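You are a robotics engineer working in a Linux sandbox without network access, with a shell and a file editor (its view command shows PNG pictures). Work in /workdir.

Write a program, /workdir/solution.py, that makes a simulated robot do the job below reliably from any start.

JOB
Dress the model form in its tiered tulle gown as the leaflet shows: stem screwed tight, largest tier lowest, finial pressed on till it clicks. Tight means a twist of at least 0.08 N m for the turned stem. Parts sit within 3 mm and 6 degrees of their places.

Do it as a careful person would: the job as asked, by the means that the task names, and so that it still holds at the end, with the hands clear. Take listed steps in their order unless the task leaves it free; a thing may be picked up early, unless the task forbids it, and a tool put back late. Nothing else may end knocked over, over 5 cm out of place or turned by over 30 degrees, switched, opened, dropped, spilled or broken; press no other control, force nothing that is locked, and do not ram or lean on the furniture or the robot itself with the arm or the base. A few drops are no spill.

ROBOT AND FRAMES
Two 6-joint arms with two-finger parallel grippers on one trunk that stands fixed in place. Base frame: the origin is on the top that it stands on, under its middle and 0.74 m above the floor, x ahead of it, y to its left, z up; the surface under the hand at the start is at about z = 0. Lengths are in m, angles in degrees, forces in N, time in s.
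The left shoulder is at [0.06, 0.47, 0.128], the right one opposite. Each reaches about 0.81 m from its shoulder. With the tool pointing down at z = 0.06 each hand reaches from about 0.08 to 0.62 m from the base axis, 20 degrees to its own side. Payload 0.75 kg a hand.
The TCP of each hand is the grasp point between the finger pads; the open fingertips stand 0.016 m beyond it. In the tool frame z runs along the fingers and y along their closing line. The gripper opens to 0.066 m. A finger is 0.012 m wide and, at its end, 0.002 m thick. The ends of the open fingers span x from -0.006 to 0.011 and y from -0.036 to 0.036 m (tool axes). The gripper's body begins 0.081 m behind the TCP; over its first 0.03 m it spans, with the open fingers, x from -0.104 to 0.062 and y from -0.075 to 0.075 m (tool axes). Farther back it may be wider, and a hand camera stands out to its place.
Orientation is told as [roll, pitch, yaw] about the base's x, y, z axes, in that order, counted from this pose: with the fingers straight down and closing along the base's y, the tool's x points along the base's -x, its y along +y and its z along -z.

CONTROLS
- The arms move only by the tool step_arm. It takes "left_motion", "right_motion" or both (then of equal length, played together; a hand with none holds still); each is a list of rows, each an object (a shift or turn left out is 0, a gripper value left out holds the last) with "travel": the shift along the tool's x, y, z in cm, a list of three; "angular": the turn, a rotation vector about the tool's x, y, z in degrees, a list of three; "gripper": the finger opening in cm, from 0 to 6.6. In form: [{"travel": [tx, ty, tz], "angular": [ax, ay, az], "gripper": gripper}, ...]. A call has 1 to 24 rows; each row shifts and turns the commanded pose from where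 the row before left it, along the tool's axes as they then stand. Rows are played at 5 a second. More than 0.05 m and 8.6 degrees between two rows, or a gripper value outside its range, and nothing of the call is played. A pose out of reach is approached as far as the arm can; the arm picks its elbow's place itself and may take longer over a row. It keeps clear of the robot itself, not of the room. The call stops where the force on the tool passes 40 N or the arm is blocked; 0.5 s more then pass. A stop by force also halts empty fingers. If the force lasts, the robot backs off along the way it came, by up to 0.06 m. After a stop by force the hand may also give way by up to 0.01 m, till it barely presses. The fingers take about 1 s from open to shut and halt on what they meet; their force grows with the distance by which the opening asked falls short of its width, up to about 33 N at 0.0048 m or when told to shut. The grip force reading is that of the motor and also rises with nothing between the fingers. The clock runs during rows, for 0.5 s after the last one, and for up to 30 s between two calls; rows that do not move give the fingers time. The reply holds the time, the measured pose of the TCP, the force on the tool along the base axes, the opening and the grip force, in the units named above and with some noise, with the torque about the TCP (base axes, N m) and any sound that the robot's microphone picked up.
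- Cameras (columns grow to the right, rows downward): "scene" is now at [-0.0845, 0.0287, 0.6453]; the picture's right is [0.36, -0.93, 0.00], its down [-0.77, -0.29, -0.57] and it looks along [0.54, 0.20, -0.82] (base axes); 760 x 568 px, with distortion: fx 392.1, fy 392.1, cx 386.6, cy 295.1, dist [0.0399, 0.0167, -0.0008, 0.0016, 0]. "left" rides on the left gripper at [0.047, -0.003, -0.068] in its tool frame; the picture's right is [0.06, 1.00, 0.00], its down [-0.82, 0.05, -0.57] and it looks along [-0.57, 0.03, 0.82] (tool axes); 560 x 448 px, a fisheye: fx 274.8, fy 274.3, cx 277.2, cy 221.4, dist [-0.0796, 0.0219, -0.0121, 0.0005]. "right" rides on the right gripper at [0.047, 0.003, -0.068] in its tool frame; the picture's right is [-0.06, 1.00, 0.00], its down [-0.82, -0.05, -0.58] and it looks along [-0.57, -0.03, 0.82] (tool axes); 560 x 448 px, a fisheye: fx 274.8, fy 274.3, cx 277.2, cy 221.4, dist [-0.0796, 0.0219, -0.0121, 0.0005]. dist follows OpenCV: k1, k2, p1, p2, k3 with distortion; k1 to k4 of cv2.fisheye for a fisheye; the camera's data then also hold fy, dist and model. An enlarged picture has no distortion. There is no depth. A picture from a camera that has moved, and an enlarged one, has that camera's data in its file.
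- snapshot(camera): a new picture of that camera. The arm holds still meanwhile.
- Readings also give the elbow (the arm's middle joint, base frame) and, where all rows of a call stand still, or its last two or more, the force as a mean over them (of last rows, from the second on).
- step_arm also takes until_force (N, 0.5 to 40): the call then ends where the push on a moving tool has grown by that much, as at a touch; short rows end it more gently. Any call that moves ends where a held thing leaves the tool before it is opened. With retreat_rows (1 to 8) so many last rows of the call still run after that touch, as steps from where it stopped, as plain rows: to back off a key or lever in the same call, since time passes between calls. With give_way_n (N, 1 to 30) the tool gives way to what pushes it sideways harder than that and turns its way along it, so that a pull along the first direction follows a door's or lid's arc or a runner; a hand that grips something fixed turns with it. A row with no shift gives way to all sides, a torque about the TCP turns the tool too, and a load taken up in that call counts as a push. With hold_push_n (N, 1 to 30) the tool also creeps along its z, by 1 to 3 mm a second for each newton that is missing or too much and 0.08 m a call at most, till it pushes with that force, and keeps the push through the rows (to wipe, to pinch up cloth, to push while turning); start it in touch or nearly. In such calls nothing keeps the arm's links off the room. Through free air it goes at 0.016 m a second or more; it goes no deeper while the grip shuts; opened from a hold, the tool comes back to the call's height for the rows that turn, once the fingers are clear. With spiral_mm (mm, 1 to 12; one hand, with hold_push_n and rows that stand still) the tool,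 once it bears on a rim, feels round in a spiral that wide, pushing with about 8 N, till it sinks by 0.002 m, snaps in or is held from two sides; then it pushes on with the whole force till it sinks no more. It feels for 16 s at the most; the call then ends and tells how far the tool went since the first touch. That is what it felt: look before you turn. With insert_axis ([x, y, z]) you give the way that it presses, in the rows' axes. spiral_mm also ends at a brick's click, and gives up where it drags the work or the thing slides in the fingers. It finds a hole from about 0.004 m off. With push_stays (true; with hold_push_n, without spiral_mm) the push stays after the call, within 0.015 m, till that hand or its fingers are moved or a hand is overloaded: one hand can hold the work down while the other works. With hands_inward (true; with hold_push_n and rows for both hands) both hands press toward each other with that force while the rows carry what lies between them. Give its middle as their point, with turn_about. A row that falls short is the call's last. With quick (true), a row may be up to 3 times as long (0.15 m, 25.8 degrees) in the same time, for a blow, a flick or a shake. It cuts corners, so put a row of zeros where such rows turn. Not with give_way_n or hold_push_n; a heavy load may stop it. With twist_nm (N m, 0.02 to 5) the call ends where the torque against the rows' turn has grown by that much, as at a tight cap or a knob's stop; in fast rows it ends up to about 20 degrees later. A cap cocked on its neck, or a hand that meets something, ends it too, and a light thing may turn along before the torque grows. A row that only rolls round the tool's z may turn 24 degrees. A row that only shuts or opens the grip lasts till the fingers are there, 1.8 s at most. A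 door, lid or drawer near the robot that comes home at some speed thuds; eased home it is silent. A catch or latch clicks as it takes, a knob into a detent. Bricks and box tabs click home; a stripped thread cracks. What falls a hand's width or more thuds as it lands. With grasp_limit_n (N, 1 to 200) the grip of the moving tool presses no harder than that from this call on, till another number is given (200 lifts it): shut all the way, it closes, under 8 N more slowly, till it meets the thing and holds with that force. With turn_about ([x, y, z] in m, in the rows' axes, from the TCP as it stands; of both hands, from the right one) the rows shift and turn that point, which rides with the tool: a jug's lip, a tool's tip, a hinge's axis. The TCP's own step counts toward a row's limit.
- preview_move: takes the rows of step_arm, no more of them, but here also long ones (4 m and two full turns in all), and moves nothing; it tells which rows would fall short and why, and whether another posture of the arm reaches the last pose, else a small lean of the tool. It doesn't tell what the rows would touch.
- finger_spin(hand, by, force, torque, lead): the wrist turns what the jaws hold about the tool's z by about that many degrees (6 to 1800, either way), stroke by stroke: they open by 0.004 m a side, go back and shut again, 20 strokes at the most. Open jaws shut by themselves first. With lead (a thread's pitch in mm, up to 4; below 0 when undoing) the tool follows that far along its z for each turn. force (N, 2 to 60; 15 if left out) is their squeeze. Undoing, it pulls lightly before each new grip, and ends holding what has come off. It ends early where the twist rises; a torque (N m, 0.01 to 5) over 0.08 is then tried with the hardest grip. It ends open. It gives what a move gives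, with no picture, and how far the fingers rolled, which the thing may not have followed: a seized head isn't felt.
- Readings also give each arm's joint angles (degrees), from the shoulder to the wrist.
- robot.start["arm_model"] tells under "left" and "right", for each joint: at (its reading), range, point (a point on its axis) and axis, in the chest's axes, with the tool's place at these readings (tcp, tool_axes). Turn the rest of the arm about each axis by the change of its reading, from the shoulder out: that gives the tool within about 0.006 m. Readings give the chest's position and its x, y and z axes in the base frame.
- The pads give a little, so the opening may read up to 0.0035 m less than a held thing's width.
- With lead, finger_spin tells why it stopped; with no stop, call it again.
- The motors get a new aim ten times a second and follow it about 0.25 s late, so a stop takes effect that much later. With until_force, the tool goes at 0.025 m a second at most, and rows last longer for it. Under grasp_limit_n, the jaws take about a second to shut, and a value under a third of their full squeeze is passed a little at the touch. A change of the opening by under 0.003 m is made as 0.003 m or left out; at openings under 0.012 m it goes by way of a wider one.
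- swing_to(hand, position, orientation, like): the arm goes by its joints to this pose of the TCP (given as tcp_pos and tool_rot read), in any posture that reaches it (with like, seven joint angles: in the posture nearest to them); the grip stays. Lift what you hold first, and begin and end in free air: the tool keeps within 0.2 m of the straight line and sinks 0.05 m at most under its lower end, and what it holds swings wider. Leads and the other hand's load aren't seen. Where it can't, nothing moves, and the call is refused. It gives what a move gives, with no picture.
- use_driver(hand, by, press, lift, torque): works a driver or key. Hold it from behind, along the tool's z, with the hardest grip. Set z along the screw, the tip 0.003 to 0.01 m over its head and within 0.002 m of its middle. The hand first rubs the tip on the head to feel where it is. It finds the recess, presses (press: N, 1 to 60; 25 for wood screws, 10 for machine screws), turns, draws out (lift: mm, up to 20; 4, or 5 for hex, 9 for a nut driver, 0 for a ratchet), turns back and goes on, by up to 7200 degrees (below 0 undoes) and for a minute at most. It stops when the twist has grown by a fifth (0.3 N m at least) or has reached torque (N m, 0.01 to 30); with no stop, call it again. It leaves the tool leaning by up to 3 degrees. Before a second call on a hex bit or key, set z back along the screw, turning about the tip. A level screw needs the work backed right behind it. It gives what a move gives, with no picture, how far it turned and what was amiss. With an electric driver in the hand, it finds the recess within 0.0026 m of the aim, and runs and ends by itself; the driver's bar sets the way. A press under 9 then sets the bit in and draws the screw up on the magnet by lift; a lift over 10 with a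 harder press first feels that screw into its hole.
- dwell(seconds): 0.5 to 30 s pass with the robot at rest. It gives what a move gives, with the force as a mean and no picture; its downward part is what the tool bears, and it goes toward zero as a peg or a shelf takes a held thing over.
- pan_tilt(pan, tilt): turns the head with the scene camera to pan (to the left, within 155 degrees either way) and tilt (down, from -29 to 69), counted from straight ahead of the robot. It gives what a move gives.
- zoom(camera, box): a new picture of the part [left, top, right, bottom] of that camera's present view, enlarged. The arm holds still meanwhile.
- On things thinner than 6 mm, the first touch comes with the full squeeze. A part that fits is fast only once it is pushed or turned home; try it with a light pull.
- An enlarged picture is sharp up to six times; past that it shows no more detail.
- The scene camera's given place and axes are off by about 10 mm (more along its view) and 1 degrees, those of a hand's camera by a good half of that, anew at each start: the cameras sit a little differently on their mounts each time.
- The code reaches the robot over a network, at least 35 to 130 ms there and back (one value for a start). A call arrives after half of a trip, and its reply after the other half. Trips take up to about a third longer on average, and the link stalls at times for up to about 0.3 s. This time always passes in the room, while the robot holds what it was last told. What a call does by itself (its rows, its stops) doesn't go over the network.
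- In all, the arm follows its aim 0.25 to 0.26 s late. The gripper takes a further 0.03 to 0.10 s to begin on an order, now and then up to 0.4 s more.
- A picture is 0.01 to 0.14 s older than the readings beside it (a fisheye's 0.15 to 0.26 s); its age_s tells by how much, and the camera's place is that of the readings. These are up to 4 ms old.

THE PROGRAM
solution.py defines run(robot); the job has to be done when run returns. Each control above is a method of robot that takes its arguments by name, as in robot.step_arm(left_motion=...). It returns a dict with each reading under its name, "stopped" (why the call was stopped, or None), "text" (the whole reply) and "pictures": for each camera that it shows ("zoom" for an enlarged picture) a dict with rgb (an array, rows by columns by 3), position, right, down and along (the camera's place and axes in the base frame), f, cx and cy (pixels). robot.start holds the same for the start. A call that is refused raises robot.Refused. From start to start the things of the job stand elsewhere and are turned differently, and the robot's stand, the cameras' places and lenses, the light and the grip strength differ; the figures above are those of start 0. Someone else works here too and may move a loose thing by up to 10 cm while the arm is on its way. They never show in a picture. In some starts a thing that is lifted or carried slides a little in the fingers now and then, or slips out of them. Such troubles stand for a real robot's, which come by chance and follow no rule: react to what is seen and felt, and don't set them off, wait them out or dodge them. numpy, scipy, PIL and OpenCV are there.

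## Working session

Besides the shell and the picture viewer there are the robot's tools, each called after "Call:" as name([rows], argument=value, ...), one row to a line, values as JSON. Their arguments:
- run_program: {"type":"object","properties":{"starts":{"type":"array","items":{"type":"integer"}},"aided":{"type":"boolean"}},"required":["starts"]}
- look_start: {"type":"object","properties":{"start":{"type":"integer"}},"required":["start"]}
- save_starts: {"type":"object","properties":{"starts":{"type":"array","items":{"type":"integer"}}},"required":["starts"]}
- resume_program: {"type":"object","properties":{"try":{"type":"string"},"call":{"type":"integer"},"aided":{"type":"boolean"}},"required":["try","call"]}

Start 0 reads:
time_s: 0.0
left_tcp_pos: [0.3632, 0.4388, 0.3156]
left_tool_rot: [0.0, 0.4, 0.0]
left_force: [-0.2, 0.2, -0.2]
left_ft_torque: [0.01, 0.03, 0.03]
left_grip_width: 0.0659
left_finger_force: 0.0
left_joint angles: [5.8, -7.9, 0.0, 82.0, 0.1, 106.3, 5.9]
left_elbow: [0.0781, 0.4679, 0.4329]
right_tcp_pos: [0.3957, -0.4699, 0.2041]
right_tool_rot: [-0.1, 0.7, 0.3]
right_force: [0.1, 0.7, 1.2]
right_ft_torque: [-0.05, 0.02, -0.01]
right_grip_width: 0.0659
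right_finger_force: 0.2
right_joint angles: [0.1, -3.8, 0.0, 99.1, -0.1, 85.5, -0.2]
right_elbow: [0.0988, -0.4701, 0.4309]
chest position: [-0.0001, -0.0, 0.1279]
chest axes: [[1.0, 0.0, 0.0], [0.0, 1.0, 0.0], [0.0, 0.0, 1.0]]
head pan, tilt: [20.8, 55.0]
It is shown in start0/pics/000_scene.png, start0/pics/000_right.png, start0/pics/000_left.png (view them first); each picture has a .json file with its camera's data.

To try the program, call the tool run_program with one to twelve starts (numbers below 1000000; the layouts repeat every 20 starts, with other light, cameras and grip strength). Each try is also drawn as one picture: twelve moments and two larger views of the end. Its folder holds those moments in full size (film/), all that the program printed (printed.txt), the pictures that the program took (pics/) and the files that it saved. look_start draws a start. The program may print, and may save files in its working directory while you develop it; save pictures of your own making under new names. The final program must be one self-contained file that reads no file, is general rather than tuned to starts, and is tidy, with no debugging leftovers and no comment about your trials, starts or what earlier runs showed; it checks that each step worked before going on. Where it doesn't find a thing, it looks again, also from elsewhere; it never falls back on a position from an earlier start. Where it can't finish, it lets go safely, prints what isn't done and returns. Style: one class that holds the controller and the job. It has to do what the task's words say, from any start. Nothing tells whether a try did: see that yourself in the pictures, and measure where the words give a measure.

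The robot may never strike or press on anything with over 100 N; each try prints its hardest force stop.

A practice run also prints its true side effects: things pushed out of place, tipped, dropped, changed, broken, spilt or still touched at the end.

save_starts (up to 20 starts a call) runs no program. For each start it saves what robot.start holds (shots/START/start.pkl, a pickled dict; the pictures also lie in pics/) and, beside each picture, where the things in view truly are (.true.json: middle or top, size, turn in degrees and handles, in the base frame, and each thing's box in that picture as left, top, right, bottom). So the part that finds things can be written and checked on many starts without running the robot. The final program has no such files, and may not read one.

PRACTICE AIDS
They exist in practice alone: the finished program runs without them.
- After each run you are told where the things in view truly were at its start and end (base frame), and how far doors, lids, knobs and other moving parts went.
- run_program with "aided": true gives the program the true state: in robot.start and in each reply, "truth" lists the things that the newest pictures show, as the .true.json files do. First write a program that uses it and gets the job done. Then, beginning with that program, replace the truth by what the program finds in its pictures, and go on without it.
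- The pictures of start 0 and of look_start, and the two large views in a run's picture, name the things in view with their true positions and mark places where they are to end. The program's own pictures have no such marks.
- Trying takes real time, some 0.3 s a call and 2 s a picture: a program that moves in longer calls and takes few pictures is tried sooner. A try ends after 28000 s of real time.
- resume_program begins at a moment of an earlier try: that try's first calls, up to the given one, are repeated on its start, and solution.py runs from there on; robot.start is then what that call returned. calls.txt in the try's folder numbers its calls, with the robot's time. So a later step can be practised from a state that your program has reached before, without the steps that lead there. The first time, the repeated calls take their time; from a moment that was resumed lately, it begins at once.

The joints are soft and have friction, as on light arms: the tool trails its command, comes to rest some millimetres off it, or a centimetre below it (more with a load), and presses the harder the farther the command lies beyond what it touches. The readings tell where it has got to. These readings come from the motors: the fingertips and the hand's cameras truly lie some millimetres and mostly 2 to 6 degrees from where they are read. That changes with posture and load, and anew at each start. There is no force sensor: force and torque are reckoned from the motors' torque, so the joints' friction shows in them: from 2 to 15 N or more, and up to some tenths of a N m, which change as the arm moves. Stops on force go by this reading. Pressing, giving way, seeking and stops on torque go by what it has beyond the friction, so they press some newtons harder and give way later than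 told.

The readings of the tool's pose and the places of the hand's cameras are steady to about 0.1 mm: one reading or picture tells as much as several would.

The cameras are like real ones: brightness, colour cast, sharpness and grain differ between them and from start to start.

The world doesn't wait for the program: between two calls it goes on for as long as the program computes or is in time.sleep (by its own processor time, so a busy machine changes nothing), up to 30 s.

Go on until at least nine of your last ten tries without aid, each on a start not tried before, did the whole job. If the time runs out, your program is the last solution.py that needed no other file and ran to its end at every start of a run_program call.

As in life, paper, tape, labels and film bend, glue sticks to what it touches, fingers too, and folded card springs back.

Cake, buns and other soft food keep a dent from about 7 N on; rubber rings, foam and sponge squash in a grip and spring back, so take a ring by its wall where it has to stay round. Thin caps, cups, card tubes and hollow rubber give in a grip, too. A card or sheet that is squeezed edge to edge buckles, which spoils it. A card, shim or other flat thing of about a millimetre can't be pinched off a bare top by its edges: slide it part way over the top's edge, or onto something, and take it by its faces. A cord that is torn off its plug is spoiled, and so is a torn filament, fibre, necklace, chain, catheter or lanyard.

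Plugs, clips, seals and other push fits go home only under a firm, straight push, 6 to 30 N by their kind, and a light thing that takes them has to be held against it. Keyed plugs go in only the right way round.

```bash
cd /workdir && ls -laR . | head -50 && cat start0/pics/*.json && nproc && free -g && python3 -c "import cv2, numpy, scipy, sys; print(cv2.__version__, numpy.__version__, scipy.__version__, sys.version)"
```

```text
.:
total 16
drwxr-xr-x  4 agent agent 4096 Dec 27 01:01 .
drwxr-xr-x 22 root  root  4096 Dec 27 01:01 ..
drwxr-xr-x  2 agent agent 4096 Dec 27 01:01 pics
drwxr-xr-x  3 agent agent 4096 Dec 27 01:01 start0

./pics:
total 8
drwxr-xr-x 2 agent agent 4096 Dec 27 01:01 .
drwxr-xr-x 4 agent agent 4096 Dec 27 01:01 ..

./start0:
total 12
drwxr-xr-x 3 agent agent 4096 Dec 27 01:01 .
drwxr-xr-x 4 agent agent 4096 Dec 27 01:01 ..
drwxr-xr-x 2 agent agent 4096 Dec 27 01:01 pics

./start0/pics:
total 1380
drwxr-xr-x 2 agent agent   4096 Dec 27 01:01 .
drwxr-xr-x 3 agent agent   4096 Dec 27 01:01 ..
-rw-r--r-- 1 agent agent    275 Jan  1  1970 000_left.json
-rw-r--r-- 1 agent agent 383425 Jan  1  1970 000_left.png
-rw-r--r-- 1 agent agent    276 Jan  1  1970 000_right.json
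-rw-r--r-- 1 agent agent 368413 Jan  1  1970 000_right.png
-rw-r--r-- 1 agent agent    276 Jan  1  1970 000_scene.json
-rw-r--r-- 1 agent agent 637200 Jan  1  1970 000_scene.png
{"position": [0.3172, 0.4364, 0.3837], "right": [-0.0619, 0.9981, -0.0003], "down": [0.821, 0.0511, 0.5687], "along": [0.5676, 0.0348, -0.8226], "f": 274.8, "cx": 277.2, "cy": 221.4, "fy": 274.3, "dist": [-0.0796, 0.0219, -0.0121, 0.0005], "model": "fisheye", "age_s": 0.226}{"position": [0.3486, -0.4671, 0.2726], "right": [0.0535, 0.9986, -0.0021], "down": [0.8234, -0.043, 0.5659], "along": [0.5649, -0.032, -0.8245], "f": 274.8, "cx": 277.2, "cy": 221.4, "fy": 274.3, "dist": [-0.0796, 0.0219, -0.0121, 0.0005], "model": "fisheye", "age_s": 0.183}{"position": [-0.0845, 0.0287, 0.6453], "right": [0.3554, -0.9347, 0.0], "down": [-0.7652, -0.291, -0.5743], "along": [0.5368, 0.2041, -0.8187], "f": 392.1, "cx": 386.6, "cy": 295.1, "fy": 392.1, "dist": [0.0399, 0.0167, -0.0008, 0.0016, 0], "model": "radial", "age_s": 0.128}2
               total        used        free      shared  buff/cache   available
Mem:               3           0           3           0           0           3
Swap:              0           0           0
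4.12.0 2.3.5 1.16.1 3.13.15 (main, Aug  5 2026, 12:25:43) [GCC 15.3.0]
```

View /workdir/start0/pics/000_scene.png

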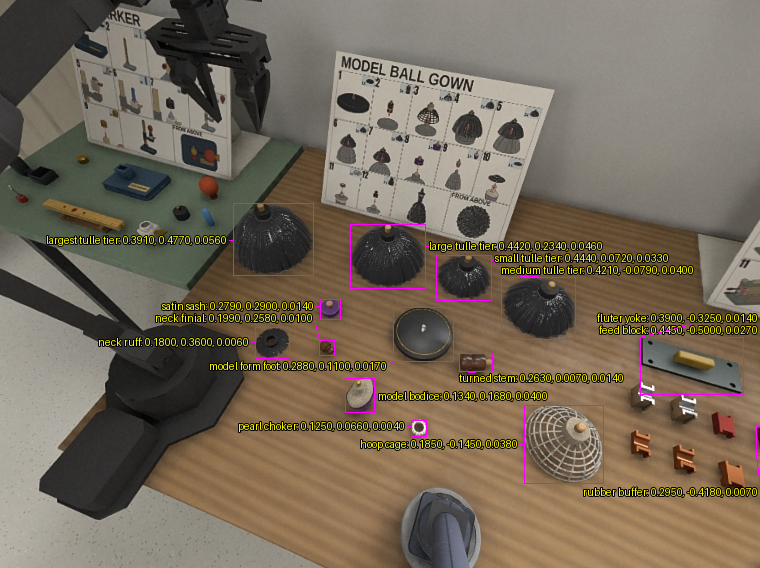

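View /workdir/start0/pics/000_right.png

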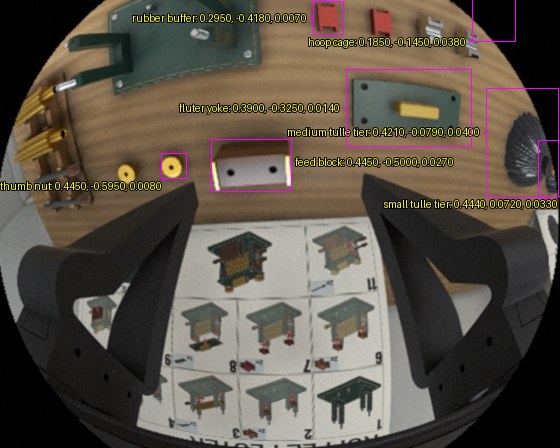

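View /workdir/start0/pics/000_left.png

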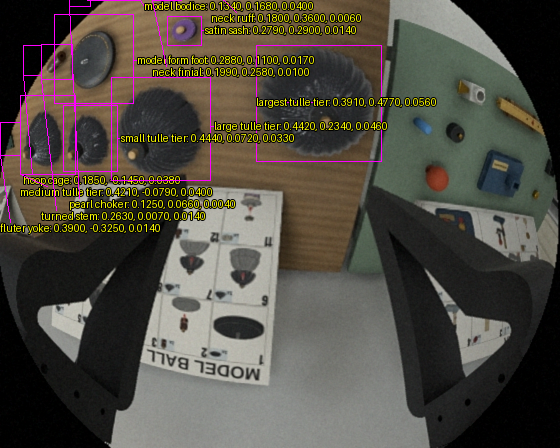

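Call:
save_starts(starts=[0,1,2,3,4,5,6,7,8,9,10,11,12,13,14,15,16,17,18,19])

```text
shots/0: start.pkl, pics/000_scene.true.json, pics/000_right.true.json, pics/000_left.true.json
shots/1: start.pkl, pics/000_scene.true.json, pics/000_right.true.json, pics/000_left.true.json
shots/2: start.pkl, pics/000_scene.true.json, pics/000_right.true.json, pics/000_left.true.json
shots/3: start.pkl, pics/000_scene.true.json, pics/000_right.true.json, pics/000_left.true.json
shots/4: start.pkl, pics/000_scene.true.json, pics/000_right.true.json, pics/000_left.true.json
shots/5: start.pkl, pics/000_scene.true.json, pics/000_right.true.json, pics/000_left.true.json
shots/6: start.pkl, pics/000_scene.true.json, pics/000_right.true.json, pics/000_left.true.json
shots/7: start.pkl, pics/000_scene.true.json, pics/000_right.true.json, pics/000_left.true.json
shots/8: start.pkl, pics/000_scene.true.json, pics/000_right.true.json, pics/000_left.true.json
shots/9: start.pkl, pics/000_scene.true.json, pics/000_right.true.json, pics/000_left.true.json
shots/10: start.pkl, pics/000_scene.true.json, pics/000_right.true.json, pics/000_left.true.json
shots/11: start.pkl, pics/000_scene.true.json, pics/000_right.true.json, pics/000_left.true.json
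shots/12: start.pkl, pics/000_scene.true.json, pics/000_right.true.json, pics/000_left.true.json
shots/13: start.pkl, pics/000_scene.true.json, pics/000_right.true.json, pics/000_left.true.json
shots/14: start.pkl, pics/000_scene.true.json, pics/000_right.true.json, pics/000_left.true.json
shots/15: start.pkl, pics/000_scene.true.json, pics/000_right.true.json, pics/000_left.true.json
shots/16: start.pkl, pics/000_scene.true.json, pics/000_right.true.json, pics/000_left.true.json
shots/17: start.pkl, pics/000_scene.true.json, pics/000_right.true.json, pics/000_left.true.json
shots/18: start.pkl, pics/000_scene.true.json, pics/000_right.true.json, pics/000_left.true.json
shots/19: start.pkl, pics/000_scene.true.json, pics/000_right.true.json, pics/000_left.true.json
```

```bash
cd /workdir && cat > solution.py <<'EOF'
import numpy as np, pickle
from PIL import Image
def run(robot):
    s = robot.start
    print({k:(v if k not in('pictures',) else list(v)) for k,v in s.items()})
    print([m for m in dir(robot) if not m.startswith('_')])
    boxes = [[320,45,560,245],[330,65,450,155],[430,75,555,170],[325,120,440,210],[420,135,540,235],[320,160,440,240],
       [225,195,325,280],[345,215,445,295],[245,285,355,365],[385,295,505,385],[335,365,445,445],[515,395,615,490]]
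    for i,b in enumerate(boxes):
        r = robot.zoom(camera='scene', box=b)
        if i==0: print({k:(v if k not in('pictures',) else {a:{c:(d if c!='rgb' else d.shape) for c,d in p.items()} for a,p in v.items()}) for k,v in r.items()})
EOF
```

```text
(no output)
```

Call:
run_program(starts=[0], aided=true)

```text
start 0: the program ran to its end; ended at 1 s after 12 calls; force stops 0; side effects: none; picture: runs/002_start0/film.png
truly, at the start (base frame, m): model form foot middle [0.288, 0.11, 0.017], turned -93.0 degrees; hoop cage middle [0.185, -0.145, 0.038], turned 103.0 degrees; largest tulle tier middle [0.391, 0.477, 0.056], turned -140.0 degrees; large tulle tier middle [0.442, 0.234, 0.046], turned 90.0 degrees; medium tulle tier middle [0.421, -0.079, 0.04], turned -79.0 degrees; small tulle tier middle [0.444, 0.072, 0.033], turned 84.0 degrees; satin sash middle [0.279, 0.29, 0.014], turned 141.0 degrees; model bodice middle [0.134, 0.168, 0.04], turned 169.0 degrees; neck ruff middle [0.18, 0.36, 0.006], turned 26.0 degrees; pearl choker middle [0.125, 0.066, 0.004], turned -38.0 degrees; turned stem middle [0.263, 0.007, 0.014], turned 19.0 degrees; neck finial middle [0.199, 0.258, 0.01], turned -110.0 degrees; feed block middle [0.445, -0.5, 0.027], turned -90.0 degrees; rubber buffer middle [0.295, -0.418, 0.007], turned -90.0 degrees; thumb nut middle [0.445, -0.595, 0.008], turned 90.0 degrees; fluter yoke middle [0.39, -0.325, 0.014], turned -90.0 degrees
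truly, at the end (base frame, m): model form foot middle [0.288, 0.11, 0.017], turned -93.0 degrees; hoop cage middle [0.185, -0.145, 0.038], turned 103.0 degrees; largest tulle tier middle [0.391, 0.477, 0.056], turned -140.0 degrees; large tulle tier middle [0.442, 0.234, 0.046], turned 90.0 degrees; medium tulle tier middle [0.421, -0.079, 0.04], turned -79.0 degrees; small tulle tier middle [0.444, 0.072, 0.033], turned 84.0 degrees; satin sash middle [0.279, 0.29, 0.014], turned 141.0 degrees; model bodice middle [0.134, 0.168, 0.04], turned 169.0 degrees; neck ruff middle [0.18, 0.36, 0.006], turned 26.0 degrees; pearl choker middle [0.125, 0.066, 0.004], turned -38.0 degrees; turned stem middle [0.263, 0.007, 0.014], turned 19.0 degrees; neck finial middle [0.199, 0.258, 0.01], turned -110.0 degrees; feed block middle [0.445, -0.5, 0.027], turned -90.0 degrees; rubber buffer middle [0.295, -0.418, 0.007], turned -90.0 degrees; thumb nut middle [0.445, -0.595, 0.008], turned 90.0 degrees; fluter yoke middle [0.39, -0.325, 0.014], turned -90.0 degrees
ize': [0.108, 0.108, 0.033], 'yaw': -93.0, 'tilt': 0, 'foot_top_z': [0.0, 0.033]}, {'name': 'hoop cage', 'centre': [0.185, -0.145, 0.038], 'size': [0.112, 0.112, 0.076], 'yaw': 103.0, 'tilt': 0, 'foot_top_z': [0.0, 0.076]}, {'name': 'largest tulle tier', 'centre': [0.391, 0.477, 0.056], 'size': [0.16, 0.16, 0.112], 'yaw': -140.0, 'tilt': 0, 'foot_top_z': [0.0, 0.112]}, {'name': 'large tulle tier', 'centre': [0.442, 0.234, 0.046], 'size': [0.15, 0.15, 0.092], 'yaw': 90.0, 'tilt': 0, 'foot_top_z': [0.0, 0.092]}, {'name': 'medium tulle tier', 'centre': [0.421, -0.079, 0.04], 'size': [0.128, 0.128, 0.079], 'yaw': -79.0, 'tilt': 0, 'foot_top_z': [0.0, 0.079]}, {'name': 'small tulle tier', 'centre': [0.444, 0.072, 0.033], 'size':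 [0.102, 0.102, 0.065], 'yaw': 84.0, 'tilt': 0, 'foot_top_z': [0.0, 0.065]}, {'name': 'satin sash', 'centre': [0.279, 0.29, 0.014], 'size': [0.034, 0.034, 0.028], 'yaw': 141.0, 'tilt': 0, 'foot_top_z': [0.0, 0.028]}, {'name': 'model bodice', 'centre': [0.134, 0.168, 0.04], 'size': [0.052, 0.04, 0.08], 'yaw': 169.0, 'tilt': 0, 'foot_top_z': [0.0, 0.08]}, {'name': 'neck ruff', 'centre': [0.18, 0.36, 0.006], 'size': [0.058, 0.055, 0.011], 'yaw': 26.0, 'tilt': 0, 'foot_top_z': [0.0, 0.011]}, {'name': 'pearl choker', 'centre': [0.125, 0.066, 0.004], 'size': [0.024, 0.023, 0.008], 'yaw': -38.0, 'tilt': 0, 'foot_top_z': [0.0, 0.008]}, {'name': 'turned stem', 'centre': [0.263, 0.007, 0.014], 'size': [0.028, 0.027, 0.052], 'yaw': 19.0, 'tilt': 90, 'foot_top_z': [0.0, 0.027]}, {'name': 'neck finial', 'centre': [0.199, 0.258, 0.01], 'size': [0.02, 0.02, 0.026], 'yaw': -110.0, 'tilt': 90, 'foot_top_z': [0.0, 0.02]}, {'name': 'feed block', 'centre': [0.445, -0.5, 0.027], 'size': [0.072, 0.03, 0.054], 'yaw': -90.0, 'tilt': 0, 'foot_top_z': [0.0, 0.054]}, {'name': 'rubber buffer', 'centre': [0.295, -0.418, 0.007], 'size': [0.019, 0.032, 0.014], 'yaw': -90.0, 'tilt': 0, 'foot_top_z': [0.0, 0.014]}, {'name': 'thumb nut', 'centre': [0.445, -0.595, 0.008], 'size': [0.026, 0.025, 0.016], 'yaw': 90.0, 'tilt': 0, 'foot_top_z': [0.0, 0.016]}, {'name': 'fluter yoke', 'centre': [0.39, -0.325, 0.014], 'size': [0.14, 0.054, 0.027], 'yaw': -90.0, 'tilt': 0, 'foot_top_z': [0.0, 0.027]}], 'pictures': {'zoom': {'position': array([-0.0845,  0.0287,  0.6453]), 'right': array([ 0.3554, -0.9347,  0.    ]), 'down': array([-0.7652, -0.291 , -0.5743]), 'along': array([ 0.5368,  0.2041, -0.8187]), 'f': 1139.5, 'cx': 227.5, 'cy': 712.2, 'age_s': 0.131, 'rgb': (568, 760, 3)}}}
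```

```bash
cd /workdir && ls -R runs | head -60; cat runs/002_start0/calls.txt; head -c 7000 runs/002_start0/printed.txt; echo; cat shots/0/pics/000_scene.true.json | head -c 1500
```

```text
runs:
002_start0

runs/002_start0:
calls.txt
film
film.png
pics
printed.txt
solution.py

runs/002_start0/film:
00_0s.png
01_0s.png
02_0s.png
03_0s.png
04_0s.png
05_0s.png
06_1s.png
07_1s.png
08_1s.png
09_1s.png
10_1s.png
11_1s.png

runs/002_start0/pics:
000_left.json
000_left.png
000_right.json
000_right.png
000_scene.json
000_scene.png
001_zoom.json
001_zoom.png
002_zoom.json
002_zoom.png
003_zoom.json
003_zoom.png
004_zoom.json
004_zoom.png
005_zoom.json
005_zoom.png
006_zoom.json
006_zoom.png
007_zoom.json
007_zoom.png
008_zoom.json
008_zoom.png
009_zoom.json
009_zoom.png
010_zoom.json
010_zoom.png
011_zoom.json
011_zoom.png
012_zoom.json
012_zoom.png
1 0.1 s zoom
2 0.1 s zoom
3 0.2 s zoom
4 0.3 s zoom
5 0.4 s zoom
6 0.5 s zoom
7 0.6 s zoom
8 0.7 s zoom
9 0.7 s zoom
10 0.8 s zoom
11 1.0 s zoom
12 1.1 s zoom
{'stopped': None, 'text': 'time_s: 0.0\nleft_tcp_pos: [0.3632, 0.4388, 0.3156]\nleft_tool_rot: [0.0, 0.4, 0.0]\nleft_force: [-0.2, 0.2, -0.2]\nleft_ft_torque: [0.01, 0.03, 0.03]\nleft_grip_width: 0.0659\nleft_finger_force: 0.0\nleft_joint angles: [5.8, -7.9, 0.0, 82.0, 0.1, 106.3, 5.9]\nleft_elbow: [0.0781, 0.4679, 0.4329]\nright_tcp_pos: [0.3957, -0.4699, 0.2041]\nright_tool_rot: [-0.1, 0.7, 0.3]\nright_force: [0.1, 0.7, 1.2]\nright_ft_torque: [-0.05, 0.02, -0.01]\nright_grip_width: 0.0659\nright_finger_force: 0.2\nright_joint angles: [0.1, -3.8, 0.0, 99.1, -0.1, 85.5, -0.2]\nright_elbow: [0.0988, -0.4701, 0.4309]\nchest position: [-0.0001, -0.0, 0.1279]\nchest axes: [[1.0, 0.0, 0.0], [0.0, 1.0, 0.0], [0.0, 0.0, 1.0]]\nhead pan, tilt: [20.8, 55.0]', 'time_s': 0.0, 'left_tcp_pos':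 [0.3632, 0.4388, 0.3156], 'left_tool_rot': [0.0, 0.4, 0.0], 'left_force': [-0.2, 0.2, -0.2], 'left_ft_torque': [0.01, 0.03, 0.03], 'left_grip_width': 0.0659, 'left_finger_force': 0.0, 'left_joint angles': [5.8, -7.9, 0.0, 82.0, 0.1, 106.3, 5.9], 'left_elbow': [0.0781, 0.4679, 0.4329], 'right_tcp_pos': [0.3957, -0.4699, 0.2041], 'right_tool_rot': [-0.1, 0.7, 0.3], 'right_force': [0.1, 0.7, 1.2], 'right_ft_torque': [-0.05, 0.02, -0.01], 'right_grip_width': 0.0659, 'right_finger_force': 0.2, 'right_joint angles': [0.1, -3.8, 0.0, 99.1, -0.1, 85.5, -0.2], 'right_elbow': [0.0988, -0.4701, 0.4309], 'chest position': [-0.0001, -0.0, 0.1279], 'chest axes': [[1.0, 0.0, 0.0], [0.0, 1.0, 0.0], [0.0, 0.0, 1.0]], 'head pan, tilt': [20.8, 55.0], 'truth': [{'name': 'model form foot', 'centre': [0.288, 0.11, 0.017], 'size': [0.108, 0.108, 0.033], 'yaw': -93.0, 'tilt': 0, 'foot_top_z': [0.0, 0.033]}, {'name': 'hoop cage', 'centre': [0.185, -0.145, 0.038], 'size': [0.112, 0.112, 0.076], 'yaw': 103.0, 'tilt': 0, 'foot_top_z': [0.0, 0.076]}, {'name': 'largest tulle tier', 'centre': [0.391, 0.477, 0.056], 'size': [0.16, 0.16, 0.112], 'yaw': -140.0, 'tilt': 0, 'foot_top_z': [0.0, 0.112]}, {'name': 'large tulle tier', 'centre': [0.442, 0.234, 0.046], 'size': [0.15, 0.15, 0.092], 'yaw': 90.0, 'tilt': 0, 'foot_top_z': [0.0, 0.092]}, {'name': 'medium tulle tier', 'centre': [0.421, -0.079, 0.04], 'size': [0.128, 0.128, 0.079], 'yaw': -79.0, 'tilt': 0, 'foot_top_z': [0.0, 0.079]}, {'name': 'small tulle tier', 'centre': [0.444, 0.072, 0.033], 'size': [0.102, 0.102, 0.065], 'yaw': 84.0, 'tilt': 0, 'foot_top_z': [0.0, 0.065]}, {'name': 'satin sash', 'centre': [0.279, 0.29, 0.014], 'size': [0.034, 0.034, 0.028], 'yaw': 141.0, 'tilt': 0, 'foot_top_z': [0.0, 0.028]}, {'name': 'model bodice', 'centre': [0.134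, 0.168, 0.04], 'size': [0.052, 0.04, 0.08], 'yaw': 169.0, 'tilt': 0, 'foot_top_z': [0.0, 0.08]}, {'name': 'neck ruff', 'centre': [0.18, 0.36, 0.006], 'size': [0.058, 0.055, 0.011], 'yaw': 26.0, 'tilt': 0, 'foot_top_z': [0.0, 0.011]}, {'name': 'pearl choker', 'centre': [0.125, 0.066, 0.004], 'size': [0.024, 0.023, 0.008], 'yaw': -38.0, 'tilt': 0, 'foot_top_z': [0.0, 0.008]}, {'name': 'turned stem', 'centre': [0.263, 0.007, 0.014], 'size': [0.028, 0.027, 0.052], 'yaw': 19.0, 'tilt': 90, 'foot_top_z': [0.0, 0.027]}, {'name': 'neck finial', 'centre': [0.199, 0.258, 0.01], 'size': [0.02, 0.02, 0.026], 'yaw': -110.0, 'tilt': 90, 'foot_top_z': [0.0, 0.02]}, {'name': 'feed block', 'centre': [0.445, -0.5, 0.027], 'size': [0.072, 0.03, 0.054], 'yaw': -90.0, 'tilt': 0, 'foot_top_z': [0.0, 0.054]}, {'name': 'rubber buffer', 'centre': [0.295, -0.418, 0.007], 'size': [0.019, 0.032, 0.014], 'yaw': -90.0, 'tilt': 0, 'foot_top_z': [0.0, 0.014]}, {'name': 'thumb nut', 'centre': [0.445, -0.595, 0.008], 'size': [0.026, 0.025, 0.016], 'yaw': 90.0, 'tilt': 0, 'foot_top_z': [0.0, 0.016]}, {'name': 'fluter yoke', 'centre': [0.39, -0.325, 0.014], 'size': [0.14, 0.054, 0.027], 'yaw': -90.0, 'tilt': 0, 'foot_top_z': [0.0, 0.027]}], 'pictures': ['scene', 'right', 'left'], 'arm_model': {'left': {'at': [5.85, -7.88, 0.0, 82.04, 0.09, 106.31, 5.87], 'range': [[-175.0, 175.0], [-104.0, 70.0], [0.0, 0.0], [2.0, 178.0], [-175.0, 175.0], [-105.0, 126.0], [-175.0, 175.0]], 'point': [[0.06, 0.47, -0.048], [0.06, 0.47, 0.0], [0.06, 0.47, 0.0], [0.0778, 0.4682, 0.3054], [0.2692, 0.4486, 0.3599], [0.3649, 0.4388, 0.3872], [0.364, 0.4387, 0.2825]], 'axis': [[0.0, 0.0, -1.0], [0.1019, 0.9948, 0.0], [0.0, 0.0, 0.0], [0.1019, 0.9948, 0.0], [-0.957, 0.098, -0.2729], [0.1023, 0.9948, -0.0015], [0.0085, 0.0006, 1.0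]], 'slides': [False, False, False, False, False, False, False], 'tcp': [0.3633, 0.4387, 0.1875], 'tool_axes': [[-1.0, -0.0008, 0.0077], [-0.0008, 1.0, -0.0006], [-0.0077, -0.0006, -1.0]]}, 'right': {'at': [0.08, -3.84, 0.0, 99.08, -0.08, 85.47, -0.24], 'range': [[-175.0, 175.0], [-104.0, 70.0], [0.0, 0.0], [2.0, 178.0], [-175.0, 175.0], [-105.0, 126.0], [-175.0, 175.0]], 'point': [[0.06, -0.47, -0.048], [0.06, -0.47, 0.0], [0.06, -0.47, 0.0], [0.0993, -0.4699, 0.3034], [0.2985, -0.4697, 0.2851], [0.3981, -0.4695, 0.2759], [0.3968, -0.4697, 0.1712]], 'axis': [[0.0, 0.0, 1.0], [-0.0014, 1.0, 0.0], [0.0, 0.0, 0.0], [-0.0014, 1.0, 0.0], [0.9958, 0.0014, -0.0914], [-0.0016, 1.0, -0.0015], [-0.0125, -0.0015, -0.9999]], 'slides': [False, False, False, False, False, False, False], 'tcp': [0.3956, -0.4698, 0.0762], 'tool_axes': [[-0.9999, -0.0049, 0.0117], [-0.0049, 1.0, -0.0014], [-0.0117, -0.0015, -0.9999]]}}}
['Refused', 'start']
{'stopped': None, 'text': '2.91 times; it has an f, cx and cy of its own', '2.91 times; it has an f, cx and cy of its own': '', 'truth': [{'name': 'model form foot', 'centre': [0.288, 0.11, 0.017], 'size': [0.108, 0.108, 0.033], 'yaw': -93.0, 'tilt': 0, 'foot_top_z': [0.0, 0.033]}, {'name': 'hoop cage', 'centre': [0.185, -0.145, 0.038], 'size': [0.112, 0.112, 0.076], 'yaw': 103.0, 'tilt': 0, 'foot_top_z': [0.0, 0.076]}, {'name': 'largest tulle tier', 'centre': [0.391, 0.477, 0.056], 'size': [0.16, 0.16, 0.112], 'yaw': -140.0, 'tilt': 0, 'foot_top_z': [0.0, 0.112]}, {'name': 'large tulle tier', 'centre': [0.442, 0.234, 0.046], 'size': [0.15, 0.15, 0.092], 'yaw': 90.0, 'tilt': 0, 'foot_top_z': [0.0, 0.092]}, {'name': 'medium tulle tier', 'centre': [0.421, -0.079, 0.04], 'size': [0.128, 0.128, 0.079], 'yaw': -79.0, 'tilt': 0, 'foot_top_z': [0.0, 0.079]},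 {'name': 'small tulle tier', 'centre': [0.444, 0.072, 0.033], 'size': [0.102, 0.102, 0.065], 'yaw': 84.0, 'tilt': 0, 'foot_top_z': [0.0, 0.065]}, {'name': 'satin sash', 'centre': [0.279, 0.29, 0.014], 'size': [0.034, 0.034, 0.028], 'yaw': 141.0, 'tilt': 0, 'foot_top_z': [0.0, 0.028]}, {'name': 'model bodice', 'centre': [0.134, 0.168, 0.04], 'size': [0.052, 0.04, 0.08], 'yaw': 169.0, 'tilt': 0, 'foot_top_z': [0.0, 0.08]}, {'name': 'neck ruff', 'centre': [0.18, 0.36, 0.006], 'size': [0.058, 0.055, 0.011], 'yaw': 26.0, 'tilt': 0, 'foot_top_z': [0.0, 0.011]}, {'name': 'pearl choker', 'centre': [0.125, 0.066, 0.004], 'size': [0.024, 0.023, 0.008], 'yaw': -38.0, 'tilt': 0, 'foot_top_z': [0.0, 0.008]}, {'name': 'turned stem', 'centre': [0.263, 0.007, 0.014], 'size': [0.028, 0.027, 0.052], 'yaw': 
{"time_s": 0.0, "things": [{"name": "model form foot", "centre": [0.288, 0.11, 0.017], "size": [0.108, 0.108, 0.033], "yaw": -93.0, "tilt": 0, "foot_top_z": [0.0, 0.033], "box": [393, 307, 453, 361]}, {"name": "hoop cage", "centre": [0.185, -0.145, 0.038], "size": [0.112, 0.112, 0.076], "yaw": 103.0, "tilt": 0, "foot_top_z": [0.0, 0.076], "box": [524, 405, 603, 483]}, {"name": "largest tulle tier", "centre": [0.391, 0.477, 0.056], "size": [0.16, 0.16, 0.112], "yaw": -140.0, "tilt": 0, "foot_top_z": [0.0, 0.112], "box": [233, 203, 313, 275]}, {"name": "large tulle tier", "centre": [0.442, 0.234, 0.046], "size": [0.15, 0.15, 0.092], "yaw": 90.0, "tilt": 0, "foot_top_z": [0.0, 0.092], "box": [350, 224, 425, 288]}, {"name": "medium tulle tier", "centre": [0.421, -0.079, 0.04], "size": [0.128, 0.128, 0.079], "yaw": -79.0, "tilt": 0, "foot_top_z": [0.0, 0.079], "box": [501, 277, 575, 339]}, {"name": "small tulle tier", "centre": [0.444, 0.072, 0.033], "size": [0.102, 0.102, 0.065], "yaw": 84.0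, "tilt": 0, "foot_top_z": [0.0, 0.065], "box": [436, 255, 491, 300]}, {"name": "satin sash", "centre": [0.279, 0.29, 0.014], "size": [0.034, 0.034, 0.028], "yaw": 141.0, "tilt": 0, "foot_top_z": [0.0, 0.028], "box": [320, 299, 340, 319]}, {"name": "model bodice", "centre": [0.134, 0.168, 0.04], "size": [0.052, 0.04, 0.08], "yaw": 169.0, "tilt": 0, "foot_top_z": [0.0, 0.08], "box": [345, 378, 374, 412]}, {"name": "neck ruff", "centre": [0.18, 0.36, 0.006], "size": [0.058, 0.055, 0.011], "yaw":
```

View /workdir/runs/002_start0/pics/001_zoom.png

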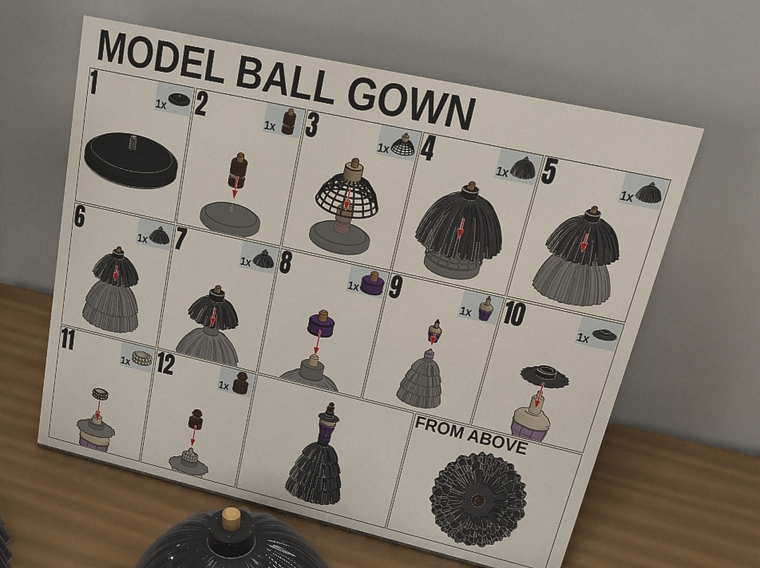

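View /workdir/runs/002_start0/pics/002_zoom.png

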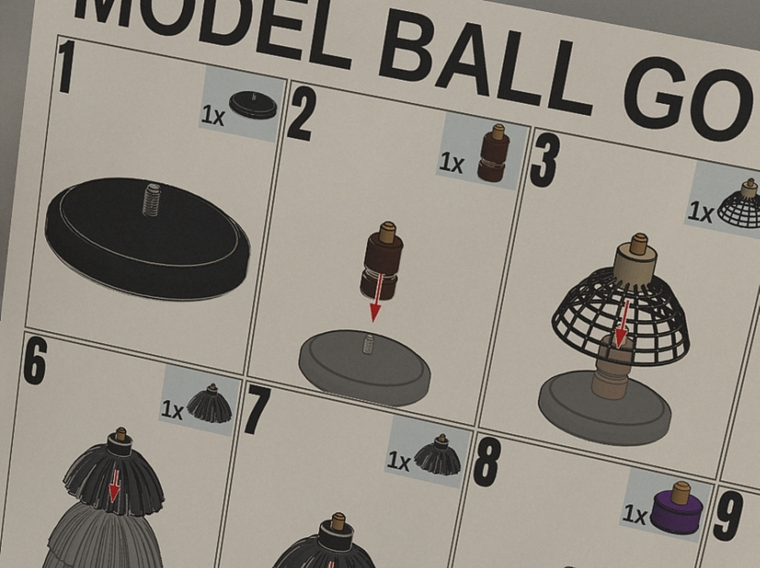

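View /workdir/runs/002_start0/pics/003_zoom.png

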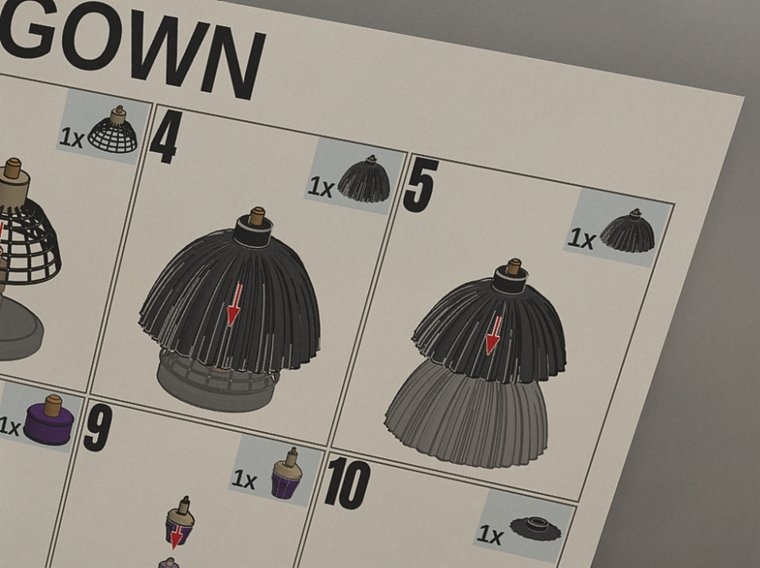

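View /workdir/runs/002_start0/pics/004_zoom.png

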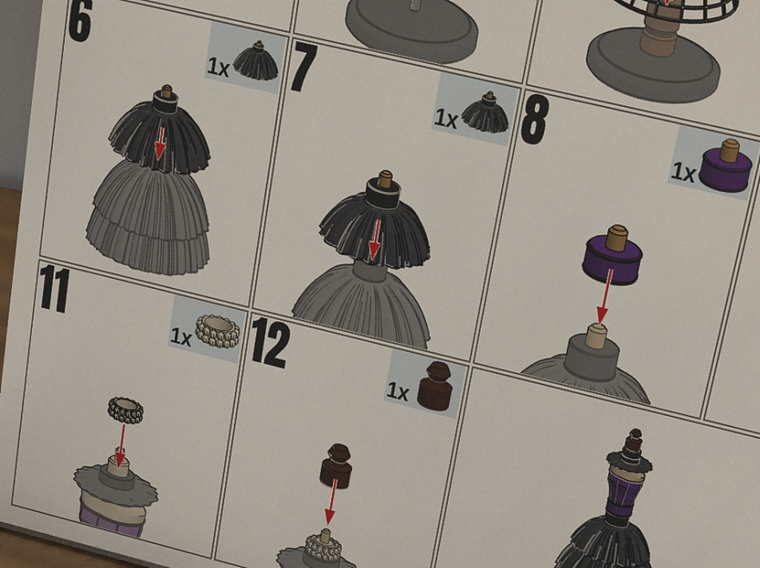

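View /workdir/runs/002_start0/pics/005_zoom.png

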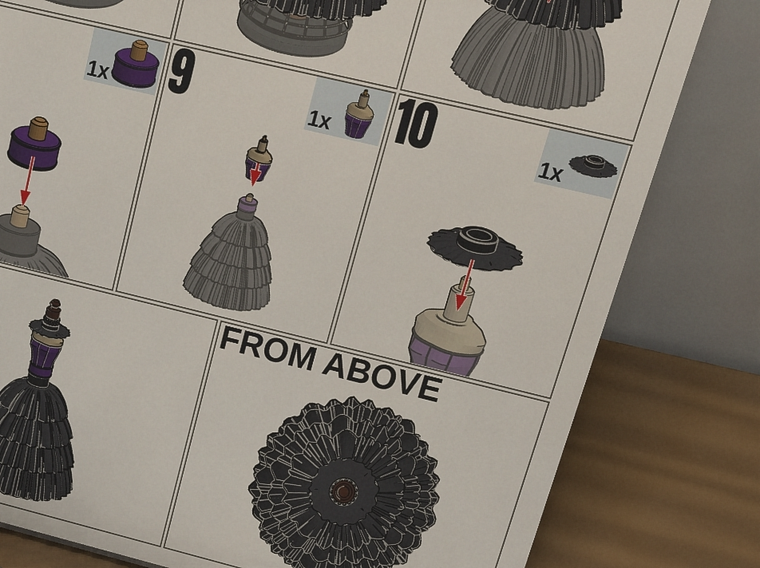

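View /workdir/runs/002_start0/film.png

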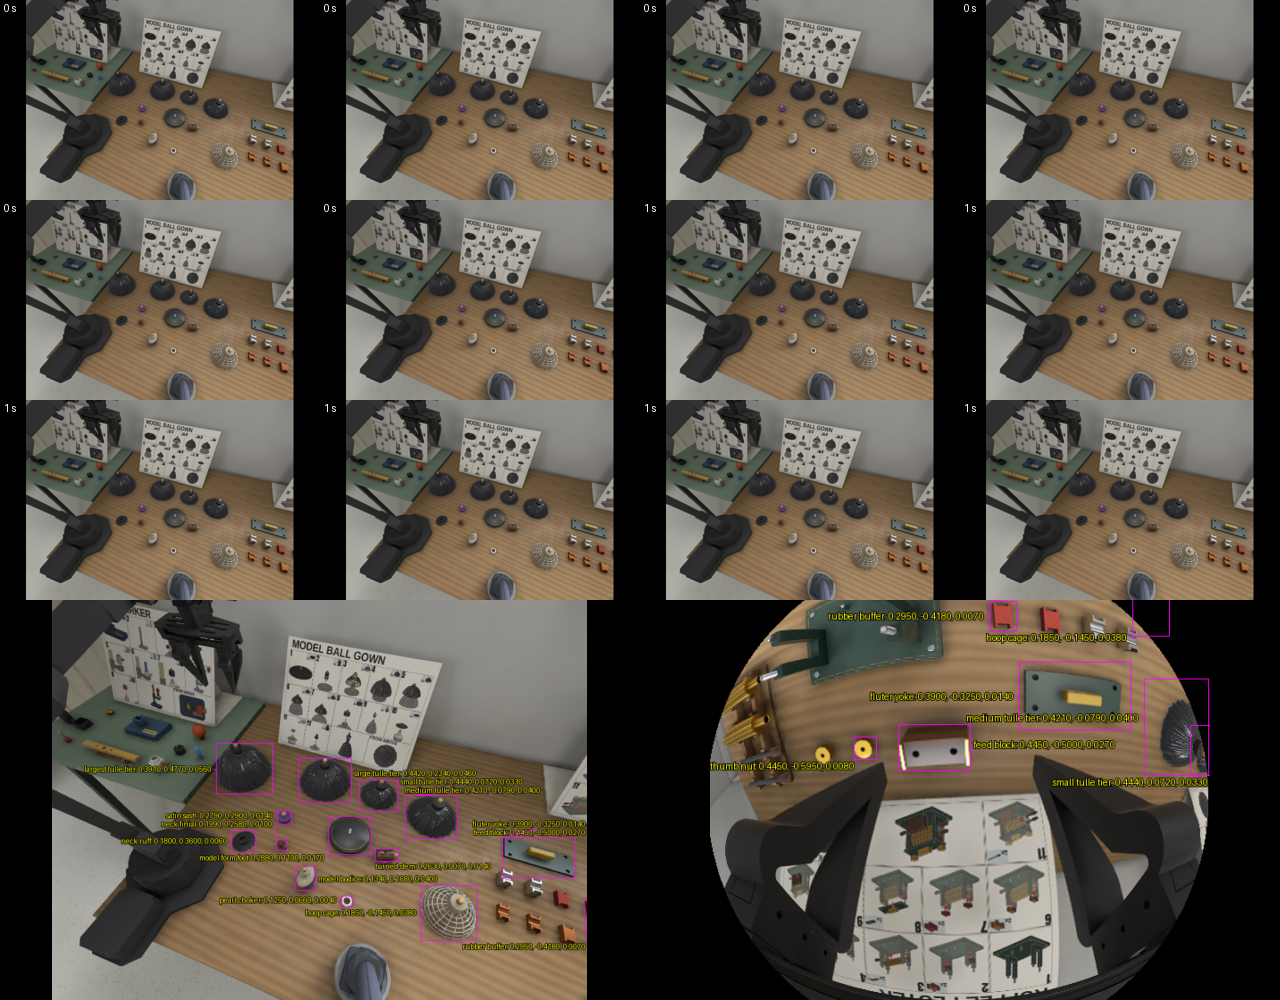

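```bash
cd /workdir && mkdir -p dev view && cat > dev/mont.py <<'EOF'
import sys
from PIL import Image, ImageDraw
def mont(files,out,cols,w,labels=True):
    ims=[Image.open(f).convert('RGB') for f in files]
    h=int(w*max(i.height/i.width for i in ims))
    rows=(len(ims)+cols-1)//cols
    M=Image.new('RGB',(cols*w,rows*h))
    for k,im in enumerate(ims):
        im=im.resize((w,int(w*im.height/im.width)),Image.LANCZOS)
        if labels: ImageDraw.Draw(im).text((3,3),'/'.join(files[k].split('/')[-3::2]),fill=(255,255,0))
        M.paste(im,((k%cols)*w,(k//cols)*h))
    M.save(out)
if __name__=='__main__':
    mont(sys.argv[4:],sys.argv[1],int(sys.argv[2]),int(sys.argv[3]))
EOF
python3 dev/mont.py view/a.png 3 600 runs/002_start0/pics/0{07,08,09,10,11,12}_zoom.png
ls shots/0/pics
python3 dev/mont.py view/b.png 3 600 shots/{1,2,3,4,5,6,7,8,9}/pics/000_scene.png
python3 dev/mont.py view/c.png 3 600 shots/{10,11,12,13,14,15,16,17,18,19}/pics/000_scene.png
```

```text
000_left.json
000_left.png
000_left.true.json
000_right.json
000_right.png
000_right.true.json
000_scene.json
000_scene.png
000_scene.true.json
```

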